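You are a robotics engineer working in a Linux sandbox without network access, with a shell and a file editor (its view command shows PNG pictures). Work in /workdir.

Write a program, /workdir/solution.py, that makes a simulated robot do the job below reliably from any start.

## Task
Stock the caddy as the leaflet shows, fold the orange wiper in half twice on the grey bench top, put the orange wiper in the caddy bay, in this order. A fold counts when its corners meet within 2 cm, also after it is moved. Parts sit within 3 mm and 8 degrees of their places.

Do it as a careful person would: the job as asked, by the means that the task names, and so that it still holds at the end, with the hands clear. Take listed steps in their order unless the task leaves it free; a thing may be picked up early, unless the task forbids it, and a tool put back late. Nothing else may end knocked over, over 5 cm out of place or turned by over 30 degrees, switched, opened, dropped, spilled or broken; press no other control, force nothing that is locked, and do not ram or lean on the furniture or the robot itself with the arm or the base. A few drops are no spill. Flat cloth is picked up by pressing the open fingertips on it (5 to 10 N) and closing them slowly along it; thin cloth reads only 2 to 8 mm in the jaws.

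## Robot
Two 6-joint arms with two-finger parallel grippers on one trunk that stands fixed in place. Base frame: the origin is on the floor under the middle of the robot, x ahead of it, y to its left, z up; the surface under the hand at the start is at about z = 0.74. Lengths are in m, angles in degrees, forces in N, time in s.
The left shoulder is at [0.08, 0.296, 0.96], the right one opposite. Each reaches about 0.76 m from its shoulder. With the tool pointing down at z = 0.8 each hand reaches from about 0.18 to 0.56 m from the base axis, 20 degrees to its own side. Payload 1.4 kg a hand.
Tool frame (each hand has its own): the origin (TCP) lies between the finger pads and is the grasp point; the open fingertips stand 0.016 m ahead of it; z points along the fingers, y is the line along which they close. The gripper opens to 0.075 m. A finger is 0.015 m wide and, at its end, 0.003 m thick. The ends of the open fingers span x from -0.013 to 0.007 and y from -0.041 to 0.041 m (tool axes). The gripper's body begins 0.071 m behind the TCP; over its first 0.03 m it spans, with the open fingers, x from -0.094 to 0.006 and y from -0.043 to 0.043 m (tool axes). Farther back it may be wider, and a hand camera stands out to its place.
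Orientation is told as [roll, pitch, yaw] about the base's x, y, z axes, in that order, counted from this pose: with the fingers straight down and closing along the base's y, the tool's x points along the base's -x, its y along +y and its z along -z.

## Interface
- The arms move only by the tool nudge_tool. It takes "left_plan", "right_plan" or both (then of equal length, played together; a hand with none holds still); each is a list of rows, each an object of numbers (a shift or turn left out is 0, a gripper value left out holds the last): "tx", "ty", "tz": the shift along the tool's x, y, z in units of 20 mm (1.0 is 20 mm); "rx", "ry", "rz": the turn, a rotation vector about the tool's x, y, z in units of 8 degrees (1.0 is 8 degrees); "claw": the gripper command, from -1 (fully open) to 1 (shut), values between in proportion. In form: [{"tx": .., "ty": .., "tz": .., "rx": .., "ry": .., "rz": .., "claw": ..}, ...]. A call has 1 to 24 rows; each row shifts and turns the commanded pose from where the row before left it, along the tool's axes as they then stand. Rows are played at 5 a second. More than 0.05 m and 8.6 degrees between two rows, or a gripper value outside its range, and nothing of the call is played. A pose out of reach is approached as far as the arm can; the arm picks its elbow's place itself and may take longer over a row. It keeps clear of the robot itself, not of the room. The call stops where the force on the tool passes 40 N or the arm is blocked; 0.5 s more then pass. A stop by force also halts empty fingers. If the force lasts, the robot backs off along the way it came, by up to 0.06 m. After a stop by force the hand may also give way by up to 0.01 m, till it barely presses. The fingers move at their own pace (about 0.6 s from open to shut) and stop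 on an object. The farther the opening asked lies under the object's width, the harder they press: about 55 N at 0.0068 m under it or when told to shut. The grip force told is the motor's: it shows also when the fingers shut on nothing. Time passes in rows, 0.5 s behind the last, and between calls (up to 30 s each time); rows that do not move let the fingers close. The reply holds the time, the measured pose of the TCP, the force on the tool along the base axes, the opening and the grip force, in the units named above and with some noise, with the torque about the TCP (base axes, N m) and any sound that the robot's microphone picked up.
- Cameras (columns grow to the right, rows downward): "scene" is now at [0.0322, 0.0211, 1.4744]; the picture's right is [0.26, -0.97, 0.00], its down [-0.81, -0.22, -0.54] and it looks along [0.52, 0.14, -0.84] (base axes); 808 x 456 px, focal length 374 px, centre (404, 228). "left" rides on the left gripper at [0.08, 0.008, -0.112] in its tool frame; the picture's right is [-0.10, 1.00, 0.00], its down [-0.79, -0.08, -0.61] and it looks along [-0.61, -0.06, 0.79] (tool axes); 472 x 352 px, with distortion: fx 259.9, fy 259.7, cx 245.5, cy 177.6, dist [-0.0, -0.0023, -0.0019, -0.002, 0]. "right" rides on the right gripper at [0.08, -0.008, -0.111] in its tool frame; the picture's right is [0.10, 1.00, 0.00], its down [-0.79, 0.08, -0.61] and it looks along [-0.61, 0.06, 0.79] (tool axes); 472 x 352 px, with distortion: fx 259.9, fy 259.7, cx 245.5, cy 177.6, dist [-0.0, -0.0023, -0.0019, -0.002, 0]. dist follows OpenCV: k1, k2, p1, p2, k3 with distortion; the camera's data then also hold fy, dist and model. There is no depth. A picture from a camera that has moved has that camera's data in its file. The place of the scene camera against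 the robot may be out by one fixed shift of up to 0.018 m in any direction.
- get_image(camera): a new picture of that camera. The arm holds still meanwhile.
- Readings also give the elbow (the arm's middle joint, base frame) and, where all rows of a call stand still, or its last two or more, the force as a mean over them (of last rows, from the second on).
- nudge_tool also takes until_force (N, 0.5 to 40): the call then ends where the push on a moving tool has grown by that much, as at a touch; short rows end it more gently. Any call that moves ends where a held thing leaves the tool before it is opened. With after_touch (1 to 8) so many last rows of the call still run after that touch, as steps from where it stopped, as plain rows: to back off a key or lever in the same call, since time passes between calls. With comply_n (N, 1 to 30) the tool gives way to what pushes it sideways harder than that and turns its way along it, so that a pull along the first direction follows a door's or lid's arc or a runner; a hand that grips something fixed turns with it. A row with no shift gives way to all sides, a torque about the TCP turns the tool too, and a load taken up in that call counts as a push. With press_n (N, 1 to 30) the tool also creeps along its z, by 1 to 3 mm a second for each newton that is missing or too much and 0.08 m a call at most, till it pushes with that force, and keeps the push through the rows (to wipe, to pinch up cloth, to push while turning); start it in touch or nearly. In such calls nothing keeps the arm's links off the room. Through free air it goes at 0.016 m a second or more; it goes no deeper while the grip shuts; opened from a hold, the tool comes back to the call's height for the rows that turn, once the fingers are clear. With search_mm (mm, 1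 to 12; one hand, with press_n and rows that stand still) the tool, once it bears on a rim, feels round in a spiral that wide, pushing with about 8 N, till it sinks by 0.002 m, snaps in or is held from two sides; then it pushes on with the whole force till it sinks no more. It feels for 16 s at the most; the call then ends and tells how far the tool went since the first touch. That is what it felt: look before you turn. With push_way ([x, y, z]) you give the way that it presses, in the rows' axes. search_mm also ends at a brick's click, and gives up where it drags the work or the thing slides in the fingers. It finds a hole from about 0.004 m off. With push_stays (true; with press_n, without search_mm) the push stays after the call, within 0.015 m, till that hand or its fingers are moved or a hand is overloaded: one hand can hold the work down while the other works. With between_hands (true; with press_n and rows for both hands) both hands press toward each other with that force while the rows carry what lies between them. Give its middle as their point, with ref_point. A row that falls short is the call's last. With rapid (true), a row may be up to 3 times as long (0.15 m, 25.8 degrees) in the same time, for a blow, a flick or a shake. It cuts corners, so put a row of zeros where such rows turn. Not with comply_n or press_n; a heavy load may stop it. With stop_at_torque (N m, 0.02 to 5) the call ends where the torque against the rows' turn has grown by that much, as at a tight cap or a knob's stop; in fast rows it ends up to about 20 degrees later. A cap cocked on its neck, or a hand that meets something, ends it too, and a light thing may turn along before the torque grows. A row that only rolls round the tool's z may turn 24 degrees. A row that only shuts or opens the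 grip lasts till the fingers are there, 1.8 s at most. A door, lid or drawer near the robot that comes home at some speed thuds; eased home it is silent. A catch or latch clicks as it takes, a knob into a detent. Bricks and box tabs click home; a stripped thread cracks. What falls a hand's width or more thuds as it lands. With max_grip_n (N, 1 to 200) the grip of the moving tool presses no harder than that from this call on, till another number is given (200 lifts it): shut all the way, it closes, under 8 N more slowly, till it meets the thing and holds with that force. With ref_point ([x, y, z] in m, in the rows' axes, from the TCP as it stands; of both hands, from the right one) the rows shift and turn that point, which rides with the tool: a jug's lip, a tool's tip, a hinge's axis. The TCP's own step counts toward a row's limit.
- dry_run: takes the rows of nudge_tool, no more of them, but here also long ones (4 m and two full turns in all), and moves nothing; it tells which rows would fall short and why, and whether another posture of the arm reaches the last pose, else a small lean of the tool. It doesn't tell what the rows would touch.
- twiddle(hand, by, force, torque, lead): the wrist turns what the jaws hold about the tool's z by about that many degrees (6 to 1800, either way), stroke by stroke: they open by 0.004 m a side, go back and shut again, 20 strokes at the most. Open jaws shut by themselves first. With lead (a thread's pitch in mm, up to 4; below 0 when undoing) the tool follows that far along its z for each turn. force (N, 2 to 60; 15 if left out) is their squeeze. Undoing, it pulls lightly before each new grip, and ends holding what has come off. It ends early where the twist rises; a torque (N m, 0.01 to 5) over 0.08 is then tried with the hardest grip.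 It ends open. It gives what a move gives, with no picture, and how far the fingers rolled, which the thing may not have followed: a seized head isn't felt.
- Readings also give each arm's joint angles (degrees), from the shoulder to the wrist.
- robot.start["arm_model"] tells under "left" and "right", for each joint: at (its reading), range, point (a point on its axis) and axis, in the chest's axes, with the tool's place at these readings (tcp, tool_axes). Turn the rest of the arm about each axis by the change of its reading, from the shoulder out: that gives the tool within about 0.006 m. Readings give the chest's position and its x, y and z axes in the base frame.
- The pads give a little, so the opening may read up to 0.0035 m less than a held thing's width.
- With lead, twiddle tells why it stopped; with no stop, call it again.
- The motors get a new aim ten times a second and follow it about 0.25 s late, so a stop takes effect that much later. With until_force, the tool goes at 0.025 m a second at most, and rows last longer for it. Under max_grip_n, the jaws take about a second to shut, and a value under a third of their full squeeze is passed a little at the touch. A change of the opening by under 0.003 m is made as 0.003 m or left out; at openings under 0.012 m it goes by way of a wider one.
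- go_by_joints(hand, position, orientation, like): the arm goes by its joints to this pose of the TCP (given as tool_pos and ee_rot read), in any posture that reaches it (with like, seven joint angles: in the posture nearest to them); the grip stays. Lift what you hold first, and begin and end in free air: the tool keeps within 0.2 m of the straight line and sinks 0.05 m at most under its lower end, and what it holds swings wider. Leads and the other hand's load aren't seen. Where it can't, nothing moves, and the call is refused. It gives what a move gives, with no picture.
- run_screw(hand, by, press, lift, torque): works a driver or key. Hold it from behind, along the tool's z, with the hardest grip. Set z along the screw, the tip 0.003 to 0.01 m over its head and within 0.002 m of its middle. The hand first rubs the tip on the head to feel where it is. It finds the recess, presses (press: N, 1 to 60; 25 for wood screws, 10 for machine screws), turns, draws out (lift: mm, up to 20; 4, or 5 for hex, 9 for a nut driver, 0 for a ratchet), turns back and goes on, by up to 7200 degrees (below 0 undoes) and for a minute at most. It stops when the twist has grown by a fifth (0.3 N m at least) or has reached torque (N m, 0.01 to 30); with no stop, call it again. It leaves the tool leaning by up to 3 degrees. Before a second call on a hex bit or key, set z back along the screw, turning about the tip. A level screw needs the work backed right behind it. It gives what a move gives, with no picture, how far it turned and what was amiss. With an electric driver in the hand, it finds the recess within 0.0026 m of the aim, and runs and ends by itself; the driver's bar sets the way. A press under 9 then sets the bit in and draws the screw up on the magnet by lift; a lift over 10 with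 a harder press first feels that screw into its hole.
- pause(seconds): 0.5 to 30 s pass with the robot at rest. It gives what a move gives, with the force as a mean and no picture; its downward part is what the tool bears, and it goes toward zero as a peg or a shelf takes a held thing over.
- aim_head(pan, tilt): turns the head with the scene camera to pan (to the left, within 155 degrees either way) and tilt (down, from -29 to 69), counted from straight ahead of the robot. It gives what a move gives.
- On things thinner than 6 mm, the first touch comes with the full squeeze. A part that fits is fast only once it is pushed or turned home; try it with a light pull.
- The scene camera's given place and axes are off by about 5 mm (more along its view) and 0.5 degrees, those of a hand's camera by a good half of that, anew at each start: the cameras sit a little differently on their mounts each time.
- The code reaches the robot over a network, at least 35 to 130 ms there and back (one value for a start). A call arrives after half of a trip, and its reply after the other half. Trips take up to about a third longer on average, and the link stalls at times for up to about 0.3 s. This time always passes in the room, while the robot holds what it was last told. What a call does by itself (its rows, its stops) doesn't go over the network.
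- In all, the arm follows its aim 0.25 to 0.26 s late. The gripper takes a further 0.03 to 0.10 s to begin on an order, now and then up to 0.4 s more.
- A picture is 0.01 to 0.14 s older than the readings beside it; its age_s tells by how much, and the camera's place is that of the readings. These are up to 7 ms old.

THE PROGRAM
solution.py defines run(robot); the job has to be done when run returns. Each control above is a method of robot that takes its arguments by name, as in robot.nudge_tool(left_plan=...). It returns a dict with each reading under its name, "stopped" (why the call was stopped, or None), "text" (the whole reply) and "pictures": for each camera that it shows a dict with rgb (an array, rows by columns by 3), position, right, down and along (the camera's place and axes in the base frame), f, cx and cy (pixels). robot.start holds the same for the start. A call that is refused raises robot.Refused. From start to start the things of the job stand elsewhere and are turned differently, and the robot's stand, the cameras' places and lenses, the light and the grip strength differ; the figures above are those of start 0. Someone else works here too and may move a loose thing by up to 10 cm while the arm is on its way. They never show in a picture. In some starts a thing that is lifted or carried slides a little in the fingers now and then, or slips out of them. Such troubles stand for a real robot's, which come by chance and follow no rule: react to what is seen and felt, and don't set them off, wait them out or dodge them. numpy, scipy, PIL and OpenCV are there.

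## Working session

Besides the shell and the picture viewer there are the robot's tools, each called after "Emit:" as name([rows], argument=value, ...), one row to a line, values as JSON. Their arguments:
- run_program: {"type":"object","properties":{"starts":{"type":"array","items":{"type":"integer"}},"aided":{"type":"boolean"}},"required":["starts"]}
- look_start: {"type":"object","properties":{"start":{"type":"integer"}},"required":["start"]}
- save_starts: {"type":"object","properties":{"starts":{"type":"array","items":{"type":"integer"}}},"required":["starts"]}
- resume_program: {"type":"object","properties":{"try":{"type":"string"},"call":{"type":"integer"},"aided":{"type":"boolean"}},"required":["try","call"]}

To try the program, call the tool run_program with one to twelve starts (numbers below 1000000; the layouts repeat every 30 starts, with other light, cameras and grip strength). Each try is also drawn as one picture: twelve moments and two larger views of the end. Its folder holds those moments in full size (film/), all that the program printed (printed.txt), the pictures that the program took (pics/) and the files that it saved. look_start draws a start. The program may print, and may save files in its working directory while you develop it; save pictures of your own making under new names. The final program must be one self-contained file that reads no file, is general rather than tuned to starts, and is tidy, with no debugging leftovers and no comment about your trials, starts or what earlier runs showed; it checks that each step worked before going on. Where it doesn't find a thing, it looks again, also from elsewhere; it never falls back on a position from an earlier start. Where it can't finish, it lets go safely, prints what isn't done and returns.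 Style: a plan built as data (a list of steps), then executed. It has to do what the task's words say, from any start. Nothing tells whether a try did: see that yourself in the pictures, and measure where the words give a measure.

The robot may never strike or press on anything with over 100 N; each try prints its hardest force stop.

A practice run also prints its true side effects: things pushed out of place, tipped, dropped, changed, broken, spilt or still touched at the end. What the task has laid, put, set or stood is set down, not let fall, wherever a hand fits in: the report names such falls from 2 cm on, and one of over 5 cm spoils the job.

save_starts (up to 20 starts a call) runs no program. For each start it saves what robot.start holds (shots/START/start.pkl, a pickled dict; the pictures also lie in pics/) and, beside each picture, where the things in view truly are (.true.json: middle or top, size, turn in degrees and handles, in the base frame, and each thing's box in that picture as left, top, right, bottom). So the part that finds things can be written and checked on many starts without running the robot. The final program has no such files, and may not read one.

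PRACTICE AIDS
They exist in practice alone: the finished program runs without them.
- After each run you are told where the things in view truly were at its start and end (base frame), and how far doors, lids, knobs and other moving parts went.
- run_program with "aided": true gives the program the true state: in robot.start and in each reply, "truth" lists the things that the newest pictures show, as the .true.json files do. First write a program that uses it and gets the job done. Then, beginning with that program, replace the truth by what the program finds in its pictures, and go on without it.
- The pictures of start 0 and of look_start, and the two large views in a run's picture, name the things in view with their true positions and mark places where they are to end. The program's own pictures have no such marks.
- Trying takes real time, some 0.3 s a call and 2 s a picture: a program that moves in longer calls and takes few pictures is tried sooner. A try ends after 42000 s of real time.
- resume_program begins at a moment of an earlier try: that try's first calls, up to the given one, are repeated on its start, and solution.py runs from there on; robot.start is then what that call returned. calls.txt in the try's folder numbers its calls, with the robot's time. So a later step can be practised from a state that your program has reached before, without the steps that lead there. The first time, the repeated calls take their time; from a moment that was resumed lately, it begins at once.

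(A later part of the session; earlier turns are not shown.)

```bash
cd /workdir/dev; cat src/60_wiper.py c3.py dbg.py build.py mv.py
```

```text
# ---------------------------------------------------------------- seeing the wiper

WIPER_Z = BENCH_Z + 0.002
WIPER_CHART = Chart((0.10, -0.85), (0.90, 0.40), 0.001)
FINGER_END = np.array([0.0, 0.0, 0.016])
PINCH_OPENING = 0.04


def wiper_cover(view):
    """For each pixel the share that the wiper takes up; None if no large orange patch is seen."""
    red, green, blue = np.moveaxis(view.smooth + 5, -1, 0)
    orange = (red > 2.0 * blue) & (red > 1.45 * green) & (green > 1.15 * blue)
    core = largest_patch(ndimage.binary_opening(orange, np.ones((5, 5))))
    if core.sum() < 250:
        return None
    warm = view.rgb[..., 0] - view.rgb[..., 2]
    usual = blurred(warm * core, 4) / np.maximum(blurred(core, 4), 1e-6)
    usual = np.where(ndimage.binary_dilation(core, iterations=12), usual, np.inf)
    return np.where(core, 1, np.clip(warm / np.maximum(usual, 0.5 * np.median(warm[core])), 0, 1)).astype(np.float32)


class Outline:
    """The wiper's outline as if it all lay at one height, counter-clockwise from above."""

    def __init__(self, view, z=WIPER_Z):
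        cover = wiper_cover(view)
        if cover is None:
            raise Trouble("the wiper is not seen")
        pixels = view.project(WIPER_CHART.points(z))
        mask = (view.sample(pixels, blurred(cover, 0.5)) > 0.5) & view.inside(pixels, 0)
        self.mask = ndimage.binary_fill_holes(largest_patch(mask))
        if not self.mask.any():
            raise Trouble("the wiper is not on the bench")
        border = cv2.findContours(self.mask.astype(np.uint8), cv2.RETR_EXTERNAL, cv2.CHAIN_APPROX_NONE)[0][0]
        places = WIPER_CHART.place(border[:, 0, ::-1])
        self.points = np.c_[places, np.full(len(places), z)]
        self.area = self.mask.sum() * WIPER_CHART.cell**2
        self.middle = at_height(WIPER_CHART.place(np.argwhere(self.mask).mean(0)), z)

    def farthest(self, heading):
        return self.points[(self.points @ level(heading)).argmax()]

    def sharpness(self):
        """At each point: 0 where the outline is straight, 1 at a right angle."""
        return 2 - 4 * WIPER_CHART.read(blurred(self.mask, 12), self.points)

    @property
    def length(self):
        some = self.points[::3]
        return np.linalg.norm(some[:, None] - some, axis=-1).max()

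    def inward(self, point, within=0.035):
        """The heading from a point of the outline into the cloth around it."""
        offsets = WIPER_CHART.place(np.argwhere(self.mask)) - point[:2]
        return heading_of(offsets[np.linalg.norm(offsets, axis=1) < within].mean(0))


# ---------------------------------------------------------------- handling the wiper


def holding(hand, tip, heading, lean=0):
    """A pose with the fingertips at a point, leaning away from the shoulder as nearly as it can as told."""
    radial = heading_of(tip - arm_root(hand))
    twist = Rotation.from_euler("z", -np.clip(wrapped(heading - radial), -100, 100), degrees=True)
    leans = np.arange(-30, 101, 2.0)
    axes = tool_axes(radial, leans) @ twist.as_matrix()
    points = tip - axes @ FINGER_END
    fits = in_reach(hand, points, axes, spare=0.015, room=8)
    best = np.where(fits, np.abs(leans - lean), 1000 - solve_arm(hand, points, axes)[1]).argmin()
    return pose_of(points[best], axes[best])


def tip_of(pose):
    """The lowest point between the fingertips."""
    return carry(pose, FINGER_END + [np.clip(-0.1 * pose[2, 0], 0, 0.007), 0, 0])


def pinching(hand, outline, corner, headings, opening=PINCH_OPENING):
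    """The pose that has both fingertips on the cloth, near a corner and with about one of these headings."""
    depth = ndimage.distance_transform_edt(outline.mask) * WIPER_CHART.cell
    places = Chart(corner - 0.06, corner + 0.06, 0.002).points(WIPER_Z).reshape(-1, 3)
    best = (np.inf, None)
    for heading in np.arange(-180, 180, 7.5):
        apart = level(heading + 90) * (opening / 2 + 0.0015)
        inside = np.minimum(*(WIPER_CHART.read(depth, places + side * apart) for side in (-1, 1)))
        costs = np.linalg.norm(places - corner, axis=1) + 5 * np.maximum(0.008 - inside, 0)
        leans = np.arange(0, 51, 5.0)
        axes = tool_axes(heading, leans)
        points = places[costs.argmin()] - axes @ FINGER_END - axes[:, :, 0] * np.minimum(leans / 600, 0.007)[:, None]
        fits = in_reach(hand, points, axes, spare=0.015, room=8) & in_reach(hand, points + 0.04 * UP, axes, spare=0.005)
        lean = fits.argmax()
        cost = costs.min() + 0.0003 * (leans[lean] + np.abs(wrapped(heading - np.array(headings))).min())
        if fits.any() and cost < best[0]:
            best = cost, pose_of(points[lean], axes[lean])
    if best[1] is None:
        raise Trouble(f"the {hand} hand does not reach the wiper")
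    return best[1]


def pinch(rig, poses, opening=PINCH_OPENING, force=8):
    """Press the fingertips on the cloth and close them along it."""
    rig.swing({hand: shifted(pose, 0.05 * UP) for hand, pose in poses.items()}, opening=opening)
    for hand, pose in poses.items():
        rig.move(hand, shifted(pose, 0.012 * UP), step=0.02)
        rig.settle(hand, shifted(pose, 0.012 * UP), within=0.002, tries=2)
        rig.look(hand)  #dbg
        arm = rig.arms[hand]
        rig.push(hand, -0.03 * UP, step=0.005, until_force=3)
        dbg('touch', tip_of(arm.pose) - tip_of(pose), arm.force)  #dbg
        rig.squeeze(hand, np.r_[opening, opening, np.linspace(opening, 0, 10)], force)
        dbg('pinched', tip_of(arm.pose) - tip_of(pose), arm.force, arm.opening)  #dbg
        rig.move(hand, shifted(pose, 0.025 * UP), step=0.015)
        rig.look(hand)  #dbg
    return all(rig.arms[hand].opening > 0.0005 for hand in poses)


def carry_wiper(rig, tracks, headings, step=0.025, rest=0, lean=0):
    """Lead fingertips along equally long lists of points."""
    ways = {hand: [holding(hand, point, heading, lean * (hand == 'left')) for point, heading in
                   zip(track, np.broadcast_to(headings[hand], len(track)))] for hand, track in tracks.items()}
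    return rig.move_together(ways, step=step, rest=rest)


def let_go(rig, hands, opening=0.03):
    rig.play({hand: [rig.arms[hand].command] for hand in hands}, opening=opening, rest=2)
    rig.move_together({hand: [shifted(rig.arms[hand].pose, 0.06 * UP)] for hand in hands}, step=0.02)


def tips(rig, hands):
    return {hand: tip_of(rig.arms[hand].pose) for hand in hands}


def tool_heading(pose):
    """The heading that the tool would have if it were stood upright by the shortest way."""
    x, z = pose[:3, 0], pose[:3, 2]
    return heading_of(-(x + x[2] / (1 - z[2]) * (z - UP)))


def lowest_ray(view, hold):
    """The ray from a camera to the lowest point of the wiper that hangs from a point."""
    cover = wiper_cover(view)
    if cover is None:
        raise Trouble("the hanging wiper is not seen")
    rays = view.rays(np.argwhere(largest_patch(cover > 0.5))[:, ::-1])
    facing = unit(at_height(hold - view.eye, 0))
    heights = rays[:, 2] / (rays @ facing) * ((hold - view.eye) @ facing)
    return unit(rays[heights < heights.min() + 0.002].mean(0))


def present(rig,mid,heads):
    t=tips(rig,SIDE); m0=(t['left']+t['right'])/2; d0=t['left']-t['right']; span=np.linalg.norm(d0)
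    S=np.linspace(0,1,7)[1:,None]; M=m0+(mid-m0)*np.c_[S**2,S**2,S]; D=unit(unit(d0)*(1-S)+S*[0,1,0])*(span-0.025)
    carry_wiper(rig,{'left':M+D/2,'right':M-D/2},{h:np.linspace(tool_heading(rig.arms[h].pose),heads[h],7)[1:] for h in SIDE},step=0.03,lean=30)
    dbg('span0',span)
    for k in range(10):
        t=tips(rig,SIDE); L,R=rig.arms['left'],rig.arms['right']; lag=(L.command-L.read)[1,3]-(R.command-R.read)[1,3]
        dbg('span',np.linalg.norm(t['left']-t['right']).round(4),'lag',lag.round(4),L.force[1],R.force[1],L.opening,R.opening)
        if R.force[1]-L.force[1]>4.5: break
        rig.play({h:[shifted(a.command,[0,0.007*SIDE[h],0])] for h,a in rig.arms.items()},rest=2)
    rig.look('scene'); W('taut')
    return np.linalg.norm(t['left']-t['right'])-0.012
def run(robot):
    rig,caddy=dev_setup(robot); cx,cy=caddy[:2,3]; front=cx-0.19
    o=Outline(rig.look('scene'))
    sc=o.sharpness()+(o.points-o.middle)@level(180)*4; p=o.points[sc.argmax()]
    if not pinch(rig,{'right':pinching('right',o,p,[0,60])}): dbg('MISSED'); return
    arm=rig.arms['right']; start=tip_of(arm.pose); top=np.array([max(front+0.12,0.34),cy-0.13,1.19]); S=np.linspace(0,1,6)[1:,None]
    carry_wiper(rig,{'right':start+(top-start)*np.c_[S**2,S**2,S]},{'right':np.linspace(tool_heading(arm.pose),20,6)[1:]},step=0.035)
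    rig.swing({'left':tool_pose(at_height(top,0.95)+[0,0.25,0],-80,45)}); v=rig.look('left'); ray=lowest_ray(v,top)
    f=unit(at_height(top-v.eye,0)); low=v.eye+ray*((top-v.eye)@f)/(ray@f); L=top[2]-low[2]; dbg('length',L); W()
    rig.swing({'left':park_pose('left')})
    a=at_height(top,BENCH_Z+L+0.01); b=at_height(top,BENCH_Z+0.05)-[0,L+0.10,0]; S=np.linspace(0,1,9)[:,None]
    carry_wiper(rig,{'right':a+(b-a)*S},{'right':20},lean=20)
    o=Outline(rig.look('scene')); W('tail'); p=o.farthest(90)
    if not pinch(rig,{'left':pinching('left',o,p,[-50])}): dbg('MISSED'); return
    heads={'left':-70,'right':50}; xe=max(front+0.0,0.24); yl=cy-0.15
    for k in range(3):
        t=tips(rig,SIDE); s=np.linalg.norm(t['left']-t['right'])
        s=present(rig,np.array([0.45,yl-s/2,1.05]),heads)
        top=np.array([min(xe+0.33,0.61),yl,1.02]); end=np.array([xe,yl,BENCH_Z+0.045]); S=np.linspace(0,1,8)[:,None]; tr=top+(end-top)*S
        carry_wiper(rig,{'left':tr[:1],'right':tr[:1]-[0,s,0]},heads,rest=3,lean=40)
        carry_wiper(rig,{'left':tr[1:],'right':tr[1:]-[0,s,0]},heads,lean=40)
        o=Outline(rig.look('scene')); W('laid %.2f'%(o.area/.09))
        if s<0.28 and o.area>0.06: break
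        let_go(rig,['right']); rig.swing({'right':park_pose('right')}); o=Outline(rig.look('scene'))
        a=tip_of(rig.arms['left'].pose); off=o.points-a; far=np.linalg.norm(off,axis=1)>0.22
        hd=heading_of(off[far]).max(); e=o.farthest(hd+35); L=np.linalg.norm(e-a); dbg('apex',a,'end',e,L,hd)
        if not pinch(rig,{'right':pinching('right',o,e,[hd+90])}): dbg('MISSED'); return
# ---- dev only
import pickle as _pk, time as _time, os as _os
np.set_printoptions(precision=4, suppress=True, linewidth=200)
class _D: n=0; t0=_time.time(); truth={}; calls=0; time=0; on=True; last=None; tag=''
def dbg(*a):
    if _D.on: print(f'[{_time.time()-_D.t0:.0f}s c{_D.calls} t{_D.time}]',*a,file=open('log.txt','a'))
    else: print(*a)
def dbg_move(rig,hand,reply,options):
    arm=rig.arms[hand]
    print(f'c{_D.calls} t{reply["time"]}',hand,'at',arm.point,'lag',np.round((arm.command[:3,3]-arm.read[:3,3])*1e3,1),round(gap(arm.command,arm.read)[1],1),'F',arm.force,'open',arm.opening,options,reply['stopped'],
          [l for l in reply['text'].split('\n') if not l.startswith(('left_','right_','time:','chest','head pan')) and 'joints allow' not in l],file=open('moves.txt','a'))
def dbg_view(rig,camera,view):
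    d=dict(vars(view)); d['rgb']=np.clip(np.round(view.rgb),0,255).astype(np.uint8)
    view.n=_D.n
    _pk.dump(dict(view=d,cam=camera,truth=_D.truth,calls=_D.calls),open(f'v{_D.n:03d}_{camera}.pkl','wb')); _D.n+=1
def dbg_save(name,**k):
    if _D.on: _pk.dump(k,open(f's{_D.n:03d}_{name}.pkl','wb'))
def dbg_img(name,im):
    if _D.on: cv2.imwrite(f'i{_D.n:03d}_{name}.png',np.clip(im,0,255).astype(np.uint8)[...,::-1])
class Rec:
    def __init__(s,r):
        s._r=r; s.start=r.start; s.Refused=r.Refused; s._t(r.start)
    def _t(s,rep):
        _D.last=rep; _D.time=rep.get('time',_D.time)
        _D.truth={**_D.truth,**{t['name']:t for t in rep.get('truth') or []}}
    def __getattr__(s,n):
        def f(**k):
            rep=getattr(s._r,n)(**k); _D.calls+=1; s._t(rep); return rep
        return f
def load_view(f):
    d=_pk.load(open(f,'rb')); v=View.__new__(View); vars(v).update(d['view']); v.rgb=v.rgb.astype(np.float32); v.truth=d['truth']; v.cam=d['cam']; v.calls=d['calls']; return v
def start_sig(robot):
    p=robot.start['pictures']; return tuple(np.round(np.r_[p['scene']['position'],robot.start['head pan, tilt']],3).tolist())
def dev_setup(robot,park=True):
    rig=Rig(robot); sig=start_sig(robot) if 'left' in robot.start.get('pictures',{}) else None
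    if park:
        rig.swing({h:park_pose(h) for h in SIDE}); rig.take(robot.aim_head(pan=0,tilt=57))
    if sig in _CAL or (sig is None and _USE):
        c=_CAL[sig or _USE]
        for h,a in rig.arms.items(): a.errors,a.camera_error=map(np.array,c['arms'][h])
        rig.scene_error=np.array(c['scene']); caddy=np.array(c['caddy'])
    else:
        view=rig.look('scene'); seen=find_caddy(view)
        caddy=calibrate(rig,seen)
        rig.scene_error=fit_scene_camera(view,caddy,seen)
    dbg_save('cal',sig=sig,caddy=caddy,arms={h:(a.errors,a.camera_error) for h,a in rig.arms.items()},scene=rig.scene_error)
    _D.caddy=caddy
    return rig,caddy
def mine(points):
    c=_D.truth['care caddy']; M=_D.caddy@np.linalg.inv(caddy_pose(*c['centre'][:2],c['yaw']+90)); return carry(M,points)
def W(tag=''):
    if 'orange wiper' not in _D.truth: return
    w=_D.truth['orange wiper']; c=mine(w['own_corners']); dbg('wiper',tag,np.round(c,3).tolist(),w['lies_open'],w['top_z'],'sides',np.round(np.linalg.norm(c-np.roll(c,1,0),axis=1),3)); return c
#!/usr/bin/env python3
"""build.py [exp.py|dev|final] [start to use when resuming] : solution.py from src/ (+ dbg + experiment); also lib.py for offline use"""
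import sys,glob,os,re,pickle
import numpy as np
os.chdir(os.path.dirname(os.path.abspath(__file__)))
src=''.join(open(f).read() for f in sorted(glob.glob('src/*.py')))
cal=pickle.load(open('calcache.pkl','rb')) if os.path.exists('calcache.pkl') else {}
L=lambda a:np.round(a,6).tolist()
for f in sorted(glob.glob('../runs/*/s*_cal.pkl')):
    c=pickle.load(open(f,'rb'))
    if c.get('sig'): cal[c['sig']]=dict(start=int(f.split('/')[2].split('start')[1]),caddy=L(c['caddy']),scene=L(c['scene']),arms={h:(L(a),L(b)) for h,(a,b) in c['arms'].items()})
pickle.dump(cal,open('calcache.pkl','wb'))
use=[s for s,c in cal.items() if len(sys.argv)>2 and c['start']==int(sys.argv[2])]
d=open('dbg.py').read()+f'\n_CAL={cal!r}\n_USE={use[0] if use else None}\n'
open('lib.py','w').write(src+'\n'+d+'\n_D.on=False\n')
if len(sys.argv)>1:
    if sys.argv[1]=='final':
        out=''.join(l for l in src.splitlines(True) if not l.rstrip().endswith('#dbg')).rstrip()+'\n'
    else:
        out=src+'\n'+d+'\n'+(open(sys.argv[1]).read() if sys.argv[1]!='dev' else '')+'\n_run=run\ndef run(robot):\n    _run(Rec(robot))\n'
    compile(out,'solution.py','exec'); open('../solution.py','w').write(out)
import sys,pickle,cv2,numpy as np,glob
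from mont import mont
def vimg(f,box=None):
    d=pickle.load(open(f,'rb')); im=d['view']['rgb'][...,::-1]
    if d['cam']!='scene': im=cv2.resize(np.ascontiguousarray(im[::-1,::-1]),(308,230),interpolation=cv2.INTER_AREA)
    else: im=im[130:360,340:648] if box is None else im[box[1]:box[3],box[0]:box[2]]
    im=np.ascontiguousarray(im); cv2.putText(im,f.split('/')[-1][:-4],(3,12),0,0.45,(0,0,255),1); return im
if __name__=='__main__':
    lo,hi=int(sys.argv[2]),int(sys.argv[3]); cols=int(sys.argv[4]); sc=float(sys.argv[5]); ims=[]
    for run in sys.argv[1].split(','):
        fs=[f for f in sorted(glob.glob(f'../runs/{run}/v*.pkl')) if lo<=int(f.split('/')[-1][1:4])<=hi and (len(sys.argv)<7 or sys.argv[6] in f)]
        ims+=[vimg(f) for f in fs]; ims+=[ims[0]*0]*(-len(ims)%cols)
    mont(ims,'../view/v.png',cols,sc)
```

```bash
cd /workdir/dev; ls ../runs | tail -20; cat ../runs/013_start25/log.txt | cut -c1-220 | head -70; python3 mv.py 013_start25 0 40 5 1.0
```

```text
007_start9
008_start0
008_start3
009_start0
009_start3
010_start0
010_start10
010_start25
011_start0
011_start10
011_start25
011_start3
012_start0
012_start10
012_start25
012_start3
013_start0
013_start10
013_start25
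013_start3
[20s c8 t10.1] touch [-0.0033 -0.0011  0.0019] [-1.2 -0.2  0.9]
[58s c9 t18.1] pinched [-0.0033 -0.0025 -0.0003] [-0.75  0.08  8.42] 0.007
[87s c14 t25.9] length 0.16221738353567194
[87s c14 t25.9] wiper  [[0.351, -0.042, 1.065], [0.352, -0.077, 1.153], [0.356, -0.097, 1.097], [0.393, -0.147, 1.029]] 0.15 1.249 sides [0.118 0.095 0.06  0.092]
[117s c18 t35.7] wiper tail [[0.309, -0.136, 0.741], [0.346, -0.318, 0.749], [0.382, -0.24, 0.741], [0.42, -0.136, 0.741]] 0.33 0.829 sides [0.111 0.186 0.087 0.11 ]
[139s c23 t43.2] touch [-0.0008 -0.0002  0.0036] [ 0.5  0.8 -0.4]
[171s c24 t52.1] pinched [ 0.0016 -0.0058  0.0021] [-0.74  0.96  7.42] 0.0024
[189s c27 t56.7] span0 0.19147355504176963
[189s c27 t56.7] span 0.1753 lag 0.0012 -3.1 0.2 0.0024 0.003
[193s c28 t57.9] span 0.1867 lag 0.0038 -1.37 0.45 0.0024 0.003
[196s c29 t59.0] span 0.2033 lag 0.0012 -1.55 0.36 0.0024 0.003
[200s c30 t60.2] span 0.2146 lag 0.0037 -1.42 0.49 0.0024 0.003
[204s c31 t61.4] span 0.2258 lag 0.0062 -1.95 0.72 0.0024 0.003
[207s c32 t62.5] span 0.2387 lag 0.0071 -1.82 0.55 0.0024 0.003
[211s c33 t63.7] span 0.2436 lag 0.0157 -2.99 1.39 0.0024 0.003
[214s c34 t64.9] span 0.2466 lag 0.0259 -3.39 2.3 0.0024 0.0032
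[215s c35 t64.9] wiper taut [[0.436, -0.062, 1.019], [0.447, -0.311, 1.004], [0.474, -0.297, 0.936], [0.502, -0.239, 0.861]] 0.15 1.094 sides [0.247 0.25  0.074 0.099]
[238s c38 t72.2] wiper laid 0.28 [[0.227, -0.08, 0.77], [0.236, -0.328, 0.741], [0.378, -0.304, 0.741], [0.461, -0.208, 0.746]] 0.41 0.822 sides [0.268 0.249 0.144 0.127]
[253s c42 t77.9] apex [ 0.2412 -0.1055  0.7852] end [ 0.458 -0.21   0.742] 0.24446758546902433 -24.582626182582413
[272s c48 t85.3] touch [-0.0013  0.0004 -0.0009] [ 0.  -0.2  0.1]
[283s c49 t88.5] pinched [-0.0018  0.0004 -0.0031] [-1.53  0.23  6.04] 0.0024
[297s c52 t92.9] span0 0.21273340704282112
[297s c52 t92.9] span 0.1917 lag 0.0059 -1.7 0.6 0.0024 0.0024
[300s c53 t94.1] span 0.2066 lag 0.0049 -1.76 -0.21 0.0024 0.0024
[303s c54 t95.3] span 0.2197 lag 0.0057 -1.76 0.51 0.0024 0.0024
[306s c55 t96.5] span 0.2258 lag 0.013 -2.54 1.05 0.0024 0.0024
[309s c56 t97.7] span 0.2288 lag 0.0234 -3.04 2.04 0.0024 0.0024
[310s c57 t97.7] wiper taut [[0.437, -0.086, 1.023], [0.476, -0.128, 0.827], [0.43, -0.34, 0.792], [0.466, -0.319, 1.042]] 0.13 1.069 sides [0.236 0.204 0.219 0.253]
[331s c60 t104.7] wiper laid 0.43 [[0.235, -0.089, 0.773], [0.429, -0.063, 0.77], [0.476, -0.342, 0.741], [0.264, -0.321, 0.773]] 0.68 0.818 sides [0.234 0.196 0.284 0.215]
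[345s c64 t110.6] apex [ 0.2433 -0.1113  0.7927] end [ 0.444 -0.068  0.742] 0.21144959462289953 -13.141944619328859
[364s c70 t118.6] touch [ 0.0004  0.0008 -0.0003] [-0.3 -0.1 -0.2]
[392s c71 t127.0] pinched [ 0.0025  0.0009 -0.0024] [-1.68 -0.58  7.58] 0.0027
[409s c74 t131.9] span0 0.18050589322735078
[409s c74 t131.9] span 0.1588 lag 0.0069 -1.4 0.4 0.0024 0.0027
[412s c75 t133.1] span 0.1737 lag 0.0058 -1.44 0.62 0.0024 0.0027
[415s c76 t134.2] span 0.1884 lag 0.0049 -1.68 0.48 0.0024 0.0027
[418s c77 t135.4] span 0.2013 lag 0.0059 -1.92 0.42 0.0024 0.0027
[421s c78 t136.6] span 0.2144 lag 0.0066 -1.72 0.43 0.0024 0.0027
[424s c79 t137.8] span 0.2269 lag 0.0078 -1.71 0.44 0.0024 0.0027
[428s c80 t138.9] span 0.2386 lag 0.0099 -2.09 0.68 0.0024 0.0027
[431s c81 t140.1] span 0.2494 lag 0.0129 -2.31 0.98 0.0024 0.0027
[435s c82 t141.3] span 0.2567 lag 0.0191 -2.27 1.67 0.0024 0.0027
[438s c83 t142.4] span 0.2594 lag 0.0099 -3.92 2.52 0.0024 0.0027
[439s c84 t142.4] wiper taut [[0.441, -0.059, 1.03], [0.461, -0.3, 1.071], [0.423, -0.272, 0.807], [0.438, -0.195, 0.912]] 0.14 1.084 sides [0.18  0.245 0.268 0.131]
[461s c87 t149.7] wiper laid 0.35 [[0.242, -0.082, 0.774], [0.263, -0.323, 0.805], [0.463, -0.289, 0.744], [0.339, -0.245, 0.741]] 0.46 0.827 sides [0.192 0.244 0.211 0.132]
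[475s c91 t155.6] apex [ 0.2512 -0.0949  0.789 ] end [ 0.46  -0.283  0.742] 0.28488004159357017 -34.258874133506886
[490s c96 t162.2] touch [-0.0013  0.0013 -0.0013] [-0.2  0.3 -0.4]
[504s c97 t166.8] pinched [ 0.0003  0.0005 -0.0035] [-1.19  0.28  6.93] 0.0022
```

View /workdir/view/v.png

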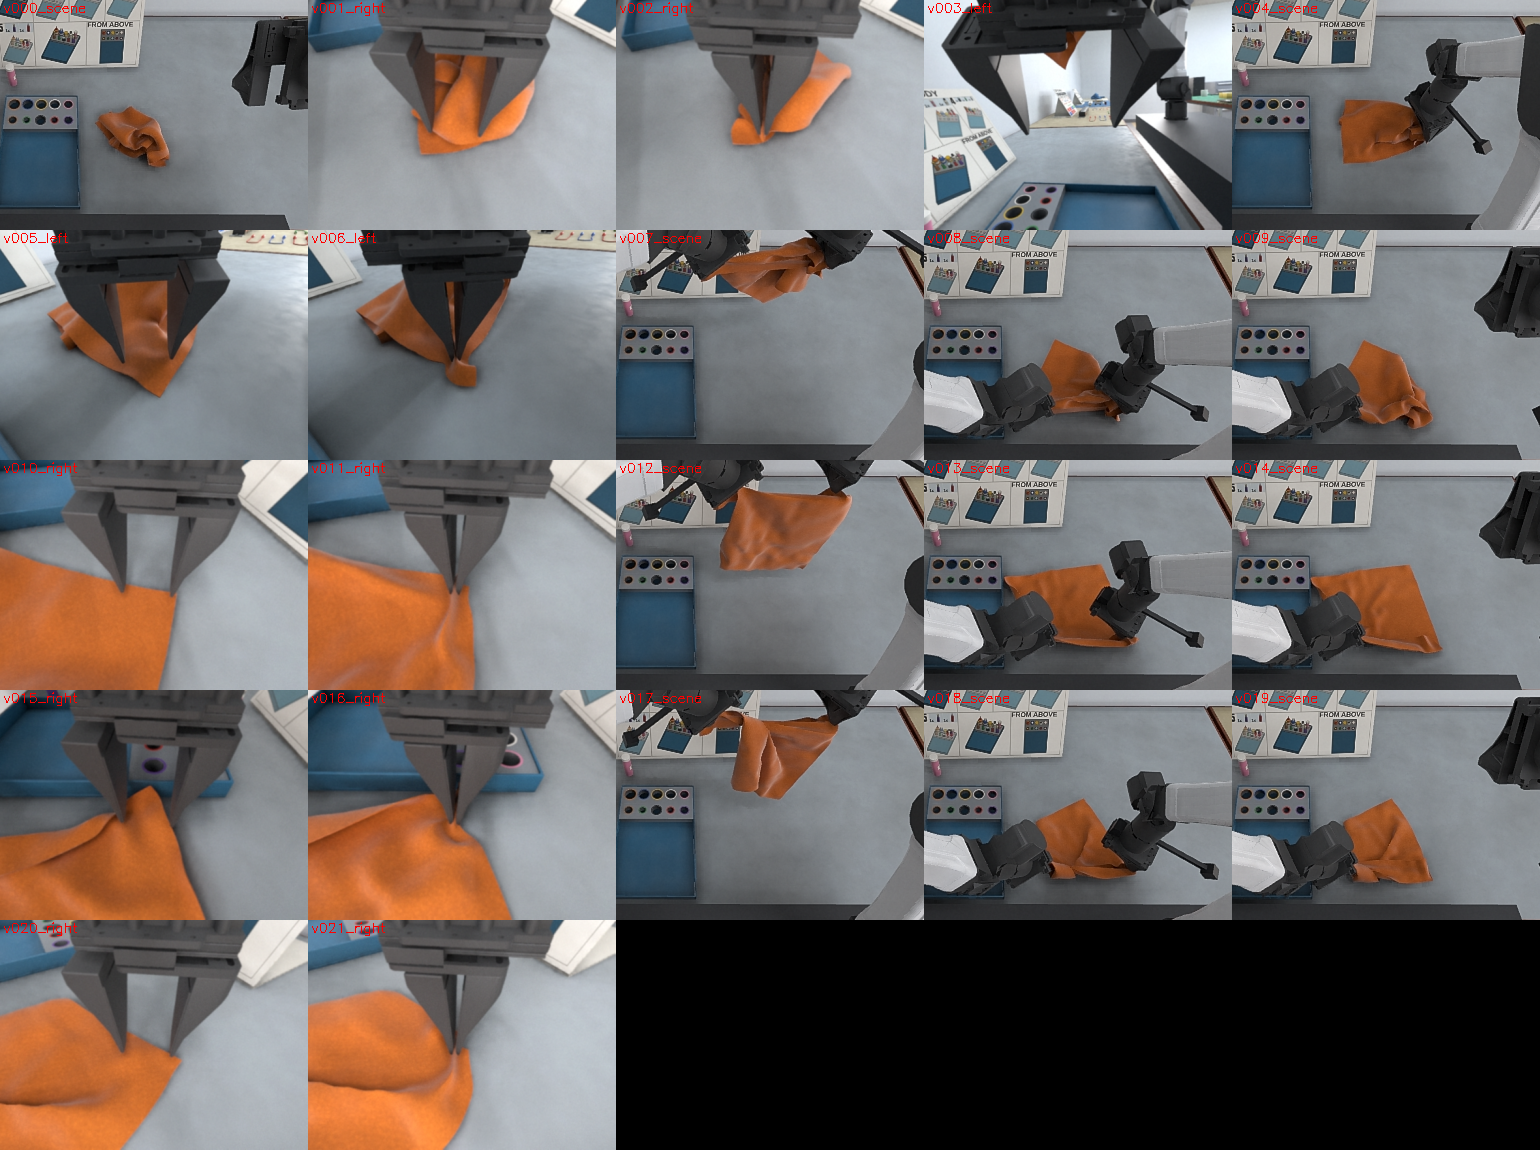

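View /workdir/start0/pics/000_scene.png

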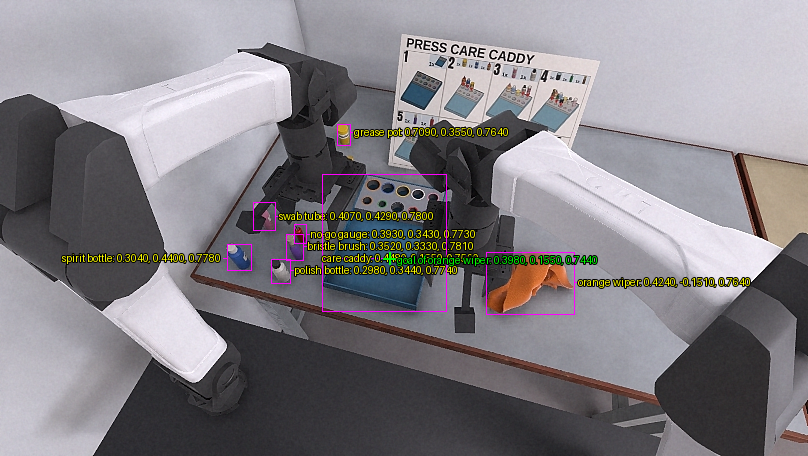

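```bash
cd /workdir/dev
python3 - <<'E'
import re
s=open('src/10_arm.py').read()
old=s[s.index('def arm_chain(hand, angles):'):s.index('def hand_balls')]
new='''def arm_points(hand, angles):
    """The shoulder, the elbow and the two wrist points at these joint angles."""
    out = level(-SIDE[hand] * angles[..., :1])
    pitches = np.cumsum(np.radians(angles[..., 1:4]), -1) - [0, FOREARM_BEND, 0]
    links = (np.sin(pitches)[..., None] * out + np.cos(pitches)[..., None] * UP) * [[UPPER_ARM], [FOREARM], [WRIST]]
    return np.cumsum(np.concatenate([arm_root(hand) + SHOULDER_OUT * out, links], -2), -2)


def pose_at(hand, angles):
    side = SIDE[hand]
    points = arm_points(hand, angles)
    sideways, twist = np.radians(angles[4:])
    along, across = unit(points[3] - points[2]), level(90 - side * angles[0])
    tool_z = np.sin(sideways) * along - side * np.cos(sideways) * across
    rest_x = np.cross(across, along)
    tool_x = np.cos(twist) * rest_x - side * np.sin(twist) * np.cross(tool_z, rest_x)
    axes = np.stack([tool_x, np.cross(tool_z, tool_x), tool_z], 1)
    return pose_of(points[3] + HAND * tool_z + TCP_ASIDE * tool_x, axes)


'''
s=s.replace(old,new)
s=s.replace('''    points, nominal = arm_chain(hand, angles)
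''','''    points = arm_points(hand, angles)
''').replace("return arm_chain(hand, angles + offsets)[1] @ np.linalg.inv(nominal)","return pose_at(hand, angles + offsets) @ np.linalg.inv(pose_at(hand, angles))")
s=s.replace("arm_chain(hand, start + share * (end - start))[1]","pose_at(hand, start + share * (end - start))")
open('src/10_arm.py','w').write(s)
s=open('src/30_deck.py').read()
s=s.replace("arm_chain(hand, joints_at(hand, pose))[0][2]","arm_points(hand, joints_at(hand, pose))[2]")
open('src/30_deck.py','w').write(s)
E
grep -n arm_chain src/*.py; cp lib.py lib_old.py; python3 build.py; python3 - <<'E'
import lib,lib_old,numpy as np
for h in ('left','right'):
    for k in range(3):
        a=np.random.uniform([-40,0,30,-40,50,-90],[40,60,120,60,130,90])
        print(np.abs(lib.pose_at(h,a)-lib_old.arm_chain(h,a)[1]).max(), np.abs(lib.joints_at(h,lib.pose_at(h,a))-a).max())
E
rm lib_old.py; cat src/35_parts.py; grep -h "meet\|short\|blocked" ../runs/01*/moves.txt | cut -c1-420 | head -5; sed -n 55,63p ../runs/013_start25/calls.txt | cut -c1-200
```

```text
1.0547118733938987e-15 6.394884621840902e-14
4.440892098500626e-16 7.105427357601002e-14
5.551115123125783e-16 5.684341886080802e-14
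3.3306690738754696e-16 3.552713678800501e-14
3.608224830031759e-16 2.842170943040401e-14
1.3357370765021415e-15 6.750155989720952e-14
# ---------------------------------------------------------------- finding parts


def brightness(rgb):
    return np.log(np.asarray(rgb, np.float32) + 20).mean(-1, keepdims=True)


class PaintMaps:
    """For each paint, how much each pixel of a view looks like it: 1 at best, 0 like the bench."""

    def __init__(self, view, bench):
        self.view, self.maps = view, {}
        rgb = blurred(view.rgb, 0.7) * np.float32(128 / bench)
        shrink = 4 if view.tool is None else 12
        light = brightness(rgb)
        plain = (np.linalg.norm(tint(rgb), axis=-1) < 0.15) & (np.abs(light[..., 0] - np.log(148)) < 0.55)
        small = cv2.resize(np.where(plain, light[..., 0], np.float32(np.log(148))), None, fx=1 / shrink,
                           fy=1 / shrink, interpolation=cv2.INTER_AREA)
        around = cv2.resize(ndimage.median_filter(small, 9), rgb.shape[1::-1])
        self.features = np.concatenate([tint(rgb), light - around[..., None]], -1)

    def __getitem__(self, paint):
        if paint not in self.maps:
            hue = tint(PAINTS[paint])
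            scale = np.float32([1, 1, 1, 0.3 if np.linalg.norm(hue) > 0.3 else 0.8])
            want = np.r_[hue, brightness(PAINTS[paint]) - np.log(148)].astype(np.float32) * scale
            seen = self.features * scale
            share = seen @ want / (want @ want)
            stray = ((seen**2).sum(-1) - share**2 * (want @ want)) / (want @ want + 0.1)
            self.maps[paint] = np.clip(1 - (1 - share) ** 2 - 8 * stray, -0.3, 1).astype(np.float32)
        return self.maps[paint]


def across_view(feet, axes, eye, height):
    """At parts' axes: the directions toward the eye and to the side, and how steeply it looks down."""
    sight = unit(eye - feet - axes * height)
    steep = (sight * axes).sum(-1, keepdims=True)
    toward = unit(sight - steep * axes)
    return toward, np.cross(axes, toward), steep[..., 0]


def match_part(maps, kind, feet, axes, hidden=None):
    """How well the kind's paints fit a view at each of these places: about 1 at best."""
    view = maps.view
    toward, side, steep = across_view(feet, axes, view.eye, kind.length / 2)
    flat = np.sqrt(1 - steep**2)

    def values(paint, spots):
        height, radius, angle = np.array(spots).T[..., None]
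        points = (feet[:, None] + axes[..., None, :] * height
                  + radius * (np.cos(angle) * toward[:, None] + np.sin(angle) * side[:, None]))
        pixels = view.project(points)
        seen = view.inside(pixels) if hidden is None else view.inside(pixels) & ~hidden(pixels)
        return view.sample(pixels, maps[paint]) * seen

    total, area = np.zeros(len(feet)), np.zeros(len(feet))
    for (low, inner, _), (high, outer, paint) in zip(kind.shape, kind.shape[1:]):
        if paint is None:
            continue
        shares = (np.arange(count := 1 + int((high - low) / 9)) + 0.5) / count
        spots = [((low + s * (high - low)) / 1000, (inner + s * (outer - inner)) / 1000, angle)
                 for s in shares if not kind.label[0] < low + s * (high - low) < kind.label[1]
                 for angle in ((-0.6, 0, 0.6) if outer else (0, 1.6, 3.1, 4.7))]
        if spots:
            facing = (inner + outer) * (high - low) * flat + np.pi / 2 * (inner**2 - outer**2) * steep
            facing = np.maximum(facing, 0) * (1 if paint == kind.paint else 2)
            total += facing * values(paint, spots).mean(1)
            area += facing
    blur = 2.5 * np.linalg.norm(view.eye - feet.mean(0)) / view.focal[0]
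    beside = [(share * kind.heights[2], kind.radius + 0.002 + blur, angle)
              for share in (0.3, 0.6, 0.9) for angle in (-np.pi / 2, np.pi / 2)]
    return total / np.maximum(area, 1e-6) - 0.8 * np.maximum(values(kind.paint, beside), 0).mean(1)


def best_places(maps, kind, chart, allowed, count=4):
    """The places on the bench where the kind best fits standing, each with its score."""
    feet = chart.points(BENCH_Z)
    view = maps.view
    low = view.sample(view.project(feet + UP * kind.heights[2] * 0.35), maps[kind.paint])
    likely = allowed & ndimage.binary_dilation(low > 0.3, iterations=3)
    scores = np.full(chart.shape, -1.0)
    cells = np.argwhere(likely)
    for batch in np.array_split(cells, 1 + len(cells) // 20000):
        if len(batch):
            scores[tuple(batch.T)] = match_part(maps, kind, feet[tuple(batch.T)], UP)
    tops = np.argwhere((scores == ndimage.maximum_filter(scores, 9)) & (scores > 0.15))
    tops = sorted(map(tuple, tops), key=lambda cell: -scores[cell])[:count]
    return [(scores[cell], feet[cell]) for cell in tops]


def part_outline(part, view, pose):
    """Points on a part's outline in a view, as height, x and y about its axis; outward normals."""
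    kind, frame = part.kind, frame_about(part)
    toward, side, _ = across_view(part.foot, part.axis, pose[:3, 3], kind.length / 2)
    heights = np.concatenate([np.arange(low + 0.001, high - 0.0005, 0.002) for low, high, narrower in
                              zip(kind.heights, kind.heights[1:], -np.diff(kind.radii)) if abs(narrower) < 0.002])
    near = np.linalg.norm(np.cross(pose[:3, 3] - part.foot, part.axis))
    points, outward = [], []
    for sign in (-1, 1):
        radii = kind.radius_at(heights)[:, None]
        normal = unit(sign * side + toward * radii / near)
        points.append(part.foot + heights[:, None] * part.axis + radii * normal)
        outward.append(normal)
    points, outward = np.concatenate(points), np.concatenate(outward)
    pixels, normals = image_normals(view, points, part.axis, pose)
    normals *= np.sign(((view.project(points + 1e-3 * outward, pose) - pixels) * normals).sum(1, keepdims=True))
    around = level(np.arange(0, 360, 5.0)) @ frame[:3, :3].T
    up = unit(np.diff(view.project(part.foot + np.outer([0, kind.length], part.axis), pose), axis=0)[0])
    turns = np.radians(np.linspace(-60, 60, 13))[:, None]
    for rims, sign in ((slice(0, 2), -1), (slice(-3, -1), 1)):
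        rim = (part.foot + kind.heights[rims, None, None] * part.axis + kind.radii[rims, None, None] * around)
        rim = rim.reshape(-1, 3)
        ways = sign * (np.cos(turns) * up + np.sin(turns) * [up[1], -up[0]])
        points = np.r_[points, rim[(view.project(rim, pose) @ ways.T).argmax(0)]]
        normals = np.r_[normals, ways]
    return carry(np.linalg.inv(frame), points), normals


def frame_about(part):
    x = unit(np.cross([0.3, 0.9, 0.1] if abs(part.axis[2]) > 0.5 else UP, part.axis))
    return pose_of(part.foot, np.stack([x, np.cross(part.axis, x), part.axis], 1))


def edge_marks(view, pixels, normals, reach):
    """The sharpest change of colour along each normal, and whether there is one."""
    steps = np.arange(-reach, reach + 0.1, 0.5)
    inner, outer = (view.sample(pixels[:, None] + (steps + aside)[:, None] * normals[:, None], view.smooth)
                    for aside in (-0.8, 0.8))
    change = inner - outer
    change -= 0.5 * change.mean(-1, keepdims=True)
    offsets, strength, found = peaks(np.linalg.norm(change, axis=-1), steps)
    return pixels + offsets[:, None] * normals, found & (strength > 4) & view.inside(pixels, 4)


def fit_part(part, sights, prior, reaches=(6, 4, 2.5, 1.5)):
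    """Fit a part's outline to views; returns the part and the share of the outline that was seen.

    sights lists a view, its camera's pose and a test for pixels hidden in it; prior(part) gives
    the misses, in standard deviations, of what else is known.
    """
    share = 0.0
    for reach in reaches:
        frame, marks, count = frame_about(part), [], 0
        for view, pose, hidden in sights:
            points, normals = part_outline(part, view, pose)
            pixels = view.project(carry(frame, points), pose)
            seen, found = edge_marks(view, pixels, normals, reach)
            free = view.inside(pixels, 4) & ~hidden(pixels)
            count += free.sum()
            marks.append((view, pose, points[found & free], seen[found & free], normals[found & free]))

        def placed(five):
            return frame @ small_motion(np.r_[five[:3] / 1000, np.radians(five[3:]), 0])

        def edge_misses(pose_now):
            return np.concatenate([((view.project(carry(pose_now, points), pose) - seen) * normals).sum(1)
                                   for view, pose, points, seen, normals in marks])

        def misses(five):
            now = placed(five)
            edges = edge_misses(now)
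            soft = np.sign(edges) * reach / 3 * np.sqrt(np.log1p((edges * 3 / reach) ** 2))
            return np.r_[soft, prior(Part(part.kind, now[:3, 3], now[:3, 2]))]

        best = placed(least_squares(misses, np.zeros(5), diff_step=None, max_nfev=12).x)
        part = Part(part.kind, best[:3, 3], best[:3, 2])
        share = (np.abs(edge_misses(best)) < 1.0).sum() / max(count, 30)
    return part, share


def standing_on(z, spread=0.0008):
    """What is known of a part that stands on a level surface."""
    return lambda part: np.r_[(part.foot[2] - z) / spread, part.axis[:2] / np.radians(0.3)]


def cover(view, pose, hand=None, parts=(), grow=2):
    """A test for pixels that a hand's own fingers or these parts take up in a view."""
    mask = np.zeros(view.rgb.shape[:2], np.uint8)
    solids = []
    if hand is not None:
        tool, opening = hand
        for side in (-1, 1):
            solids.append(carry(tool, [(x, side * (opening / 2 + out), z) for z, far_x, thick in FINGER_SHAPE
                                       for x in (0.007, far_x) for out in (0, thick)]))
        solids.append(carry(tool, list(product((-0.094, 0.008), (-0.06, 0.06), (-0.062, -0.1)))))
    around = level(np.arange(0, 360, 20.0))
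    for part in parts:
        rings = [around * radius + UP * height for height, radius in zip(part.kind.heights, part.kind.radii)]
        solids += [carry(frame_about(part), np.r_[low, high]) for low, high in zip(rings, rings[1:])]
    for solid in solids:
        if ((solid - pose[:3, 3]) @ pose[:3, 2] > 0.01).all():
            cv2.fillConvexPoly(mask, cv2.convexHull(np.round(view.project(solid, pose)).astype(np.int32)), 1)
    mask = cv2.dilate(mask, np.ones((2 * grow + 1,) * 2, np.uint8))

    def hidden(pixels):
        cells = np.clip(np.round(pixels), 0, np.array(mask.shape[::-1]) - 1).astype(int)
        return mask[cells[..., 1], cells[..., 0]] > 0

    return hidden


c62 t108.3 left at [ 0.3519 -0.0378  0.9509] lag [ -93.3  -95.8 -139.4] 37.3 F [-1.1  1.8 -1.1] open 0.0359 {} None ['left hand out of reach, approached as far as the arm can: row 15 (row 15: the arm would meet the other arm; short by 0.004 m and 1.0 degrees)']
c62 t108.3 right at [ 0.3704 -0.2267  0.898 ] lag [-19.4  22.3 -91.6] 31.0 F [ 0.  -0.8  0. ] open 0.0356 {} None ['left hand out of reach, approached as far as the arm can: row 15 (row 15: the arm would meet the other arm; short by 0.004 m and 1.0 degrees)']
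c63 t109.1 left at [ 0.3514 -0.0389  0.9502] lag [ -93.   -94.5 -176.7] 36.9 F [-0.1  1.3  0.5] open 0.0359 {} None ['left hand out of reach, approached as far as the arm can: row 1 (row 1: the arm would meet the other arm; short by 0.016 m and 3.0 degrees)']
c64 t109.8 left at [ 0.3514 -0.0389  0.9502] lag [ -93.   -94.5 -176.7] 36.9 F [ 0.   0.8 -0.4] open 0.0359 {} None ['left hand out of reach, approached as far as the arm can: row 1 (row 1: the arm would meet the other arm; short by 0.036 m and 6.0 degrees)']
c65 t110.6 left at [ 0.3514 -0.0389  0.9502] lag [ -93.   -94.5 -176.7] 36.9 F [-0.3  0.4  0.3] open 0.0359 {} None ['left hand out of reach, approached as far as the arm can: row 1 (row 1: the arm would meet the other arm; short by 0.036 m and 6.0 degrees)']
55 96.5 s nudge_tool
56 97.7 s nudge_tool
57 97.7 s get_image
58 99.9 s nudge_tool
59 104.7 s nudge_tool
60 104.8 s get_image
61 106.3 s nudge_tool
62 107.6 s nudge_tool
63 110.6 s nudge_tool
```

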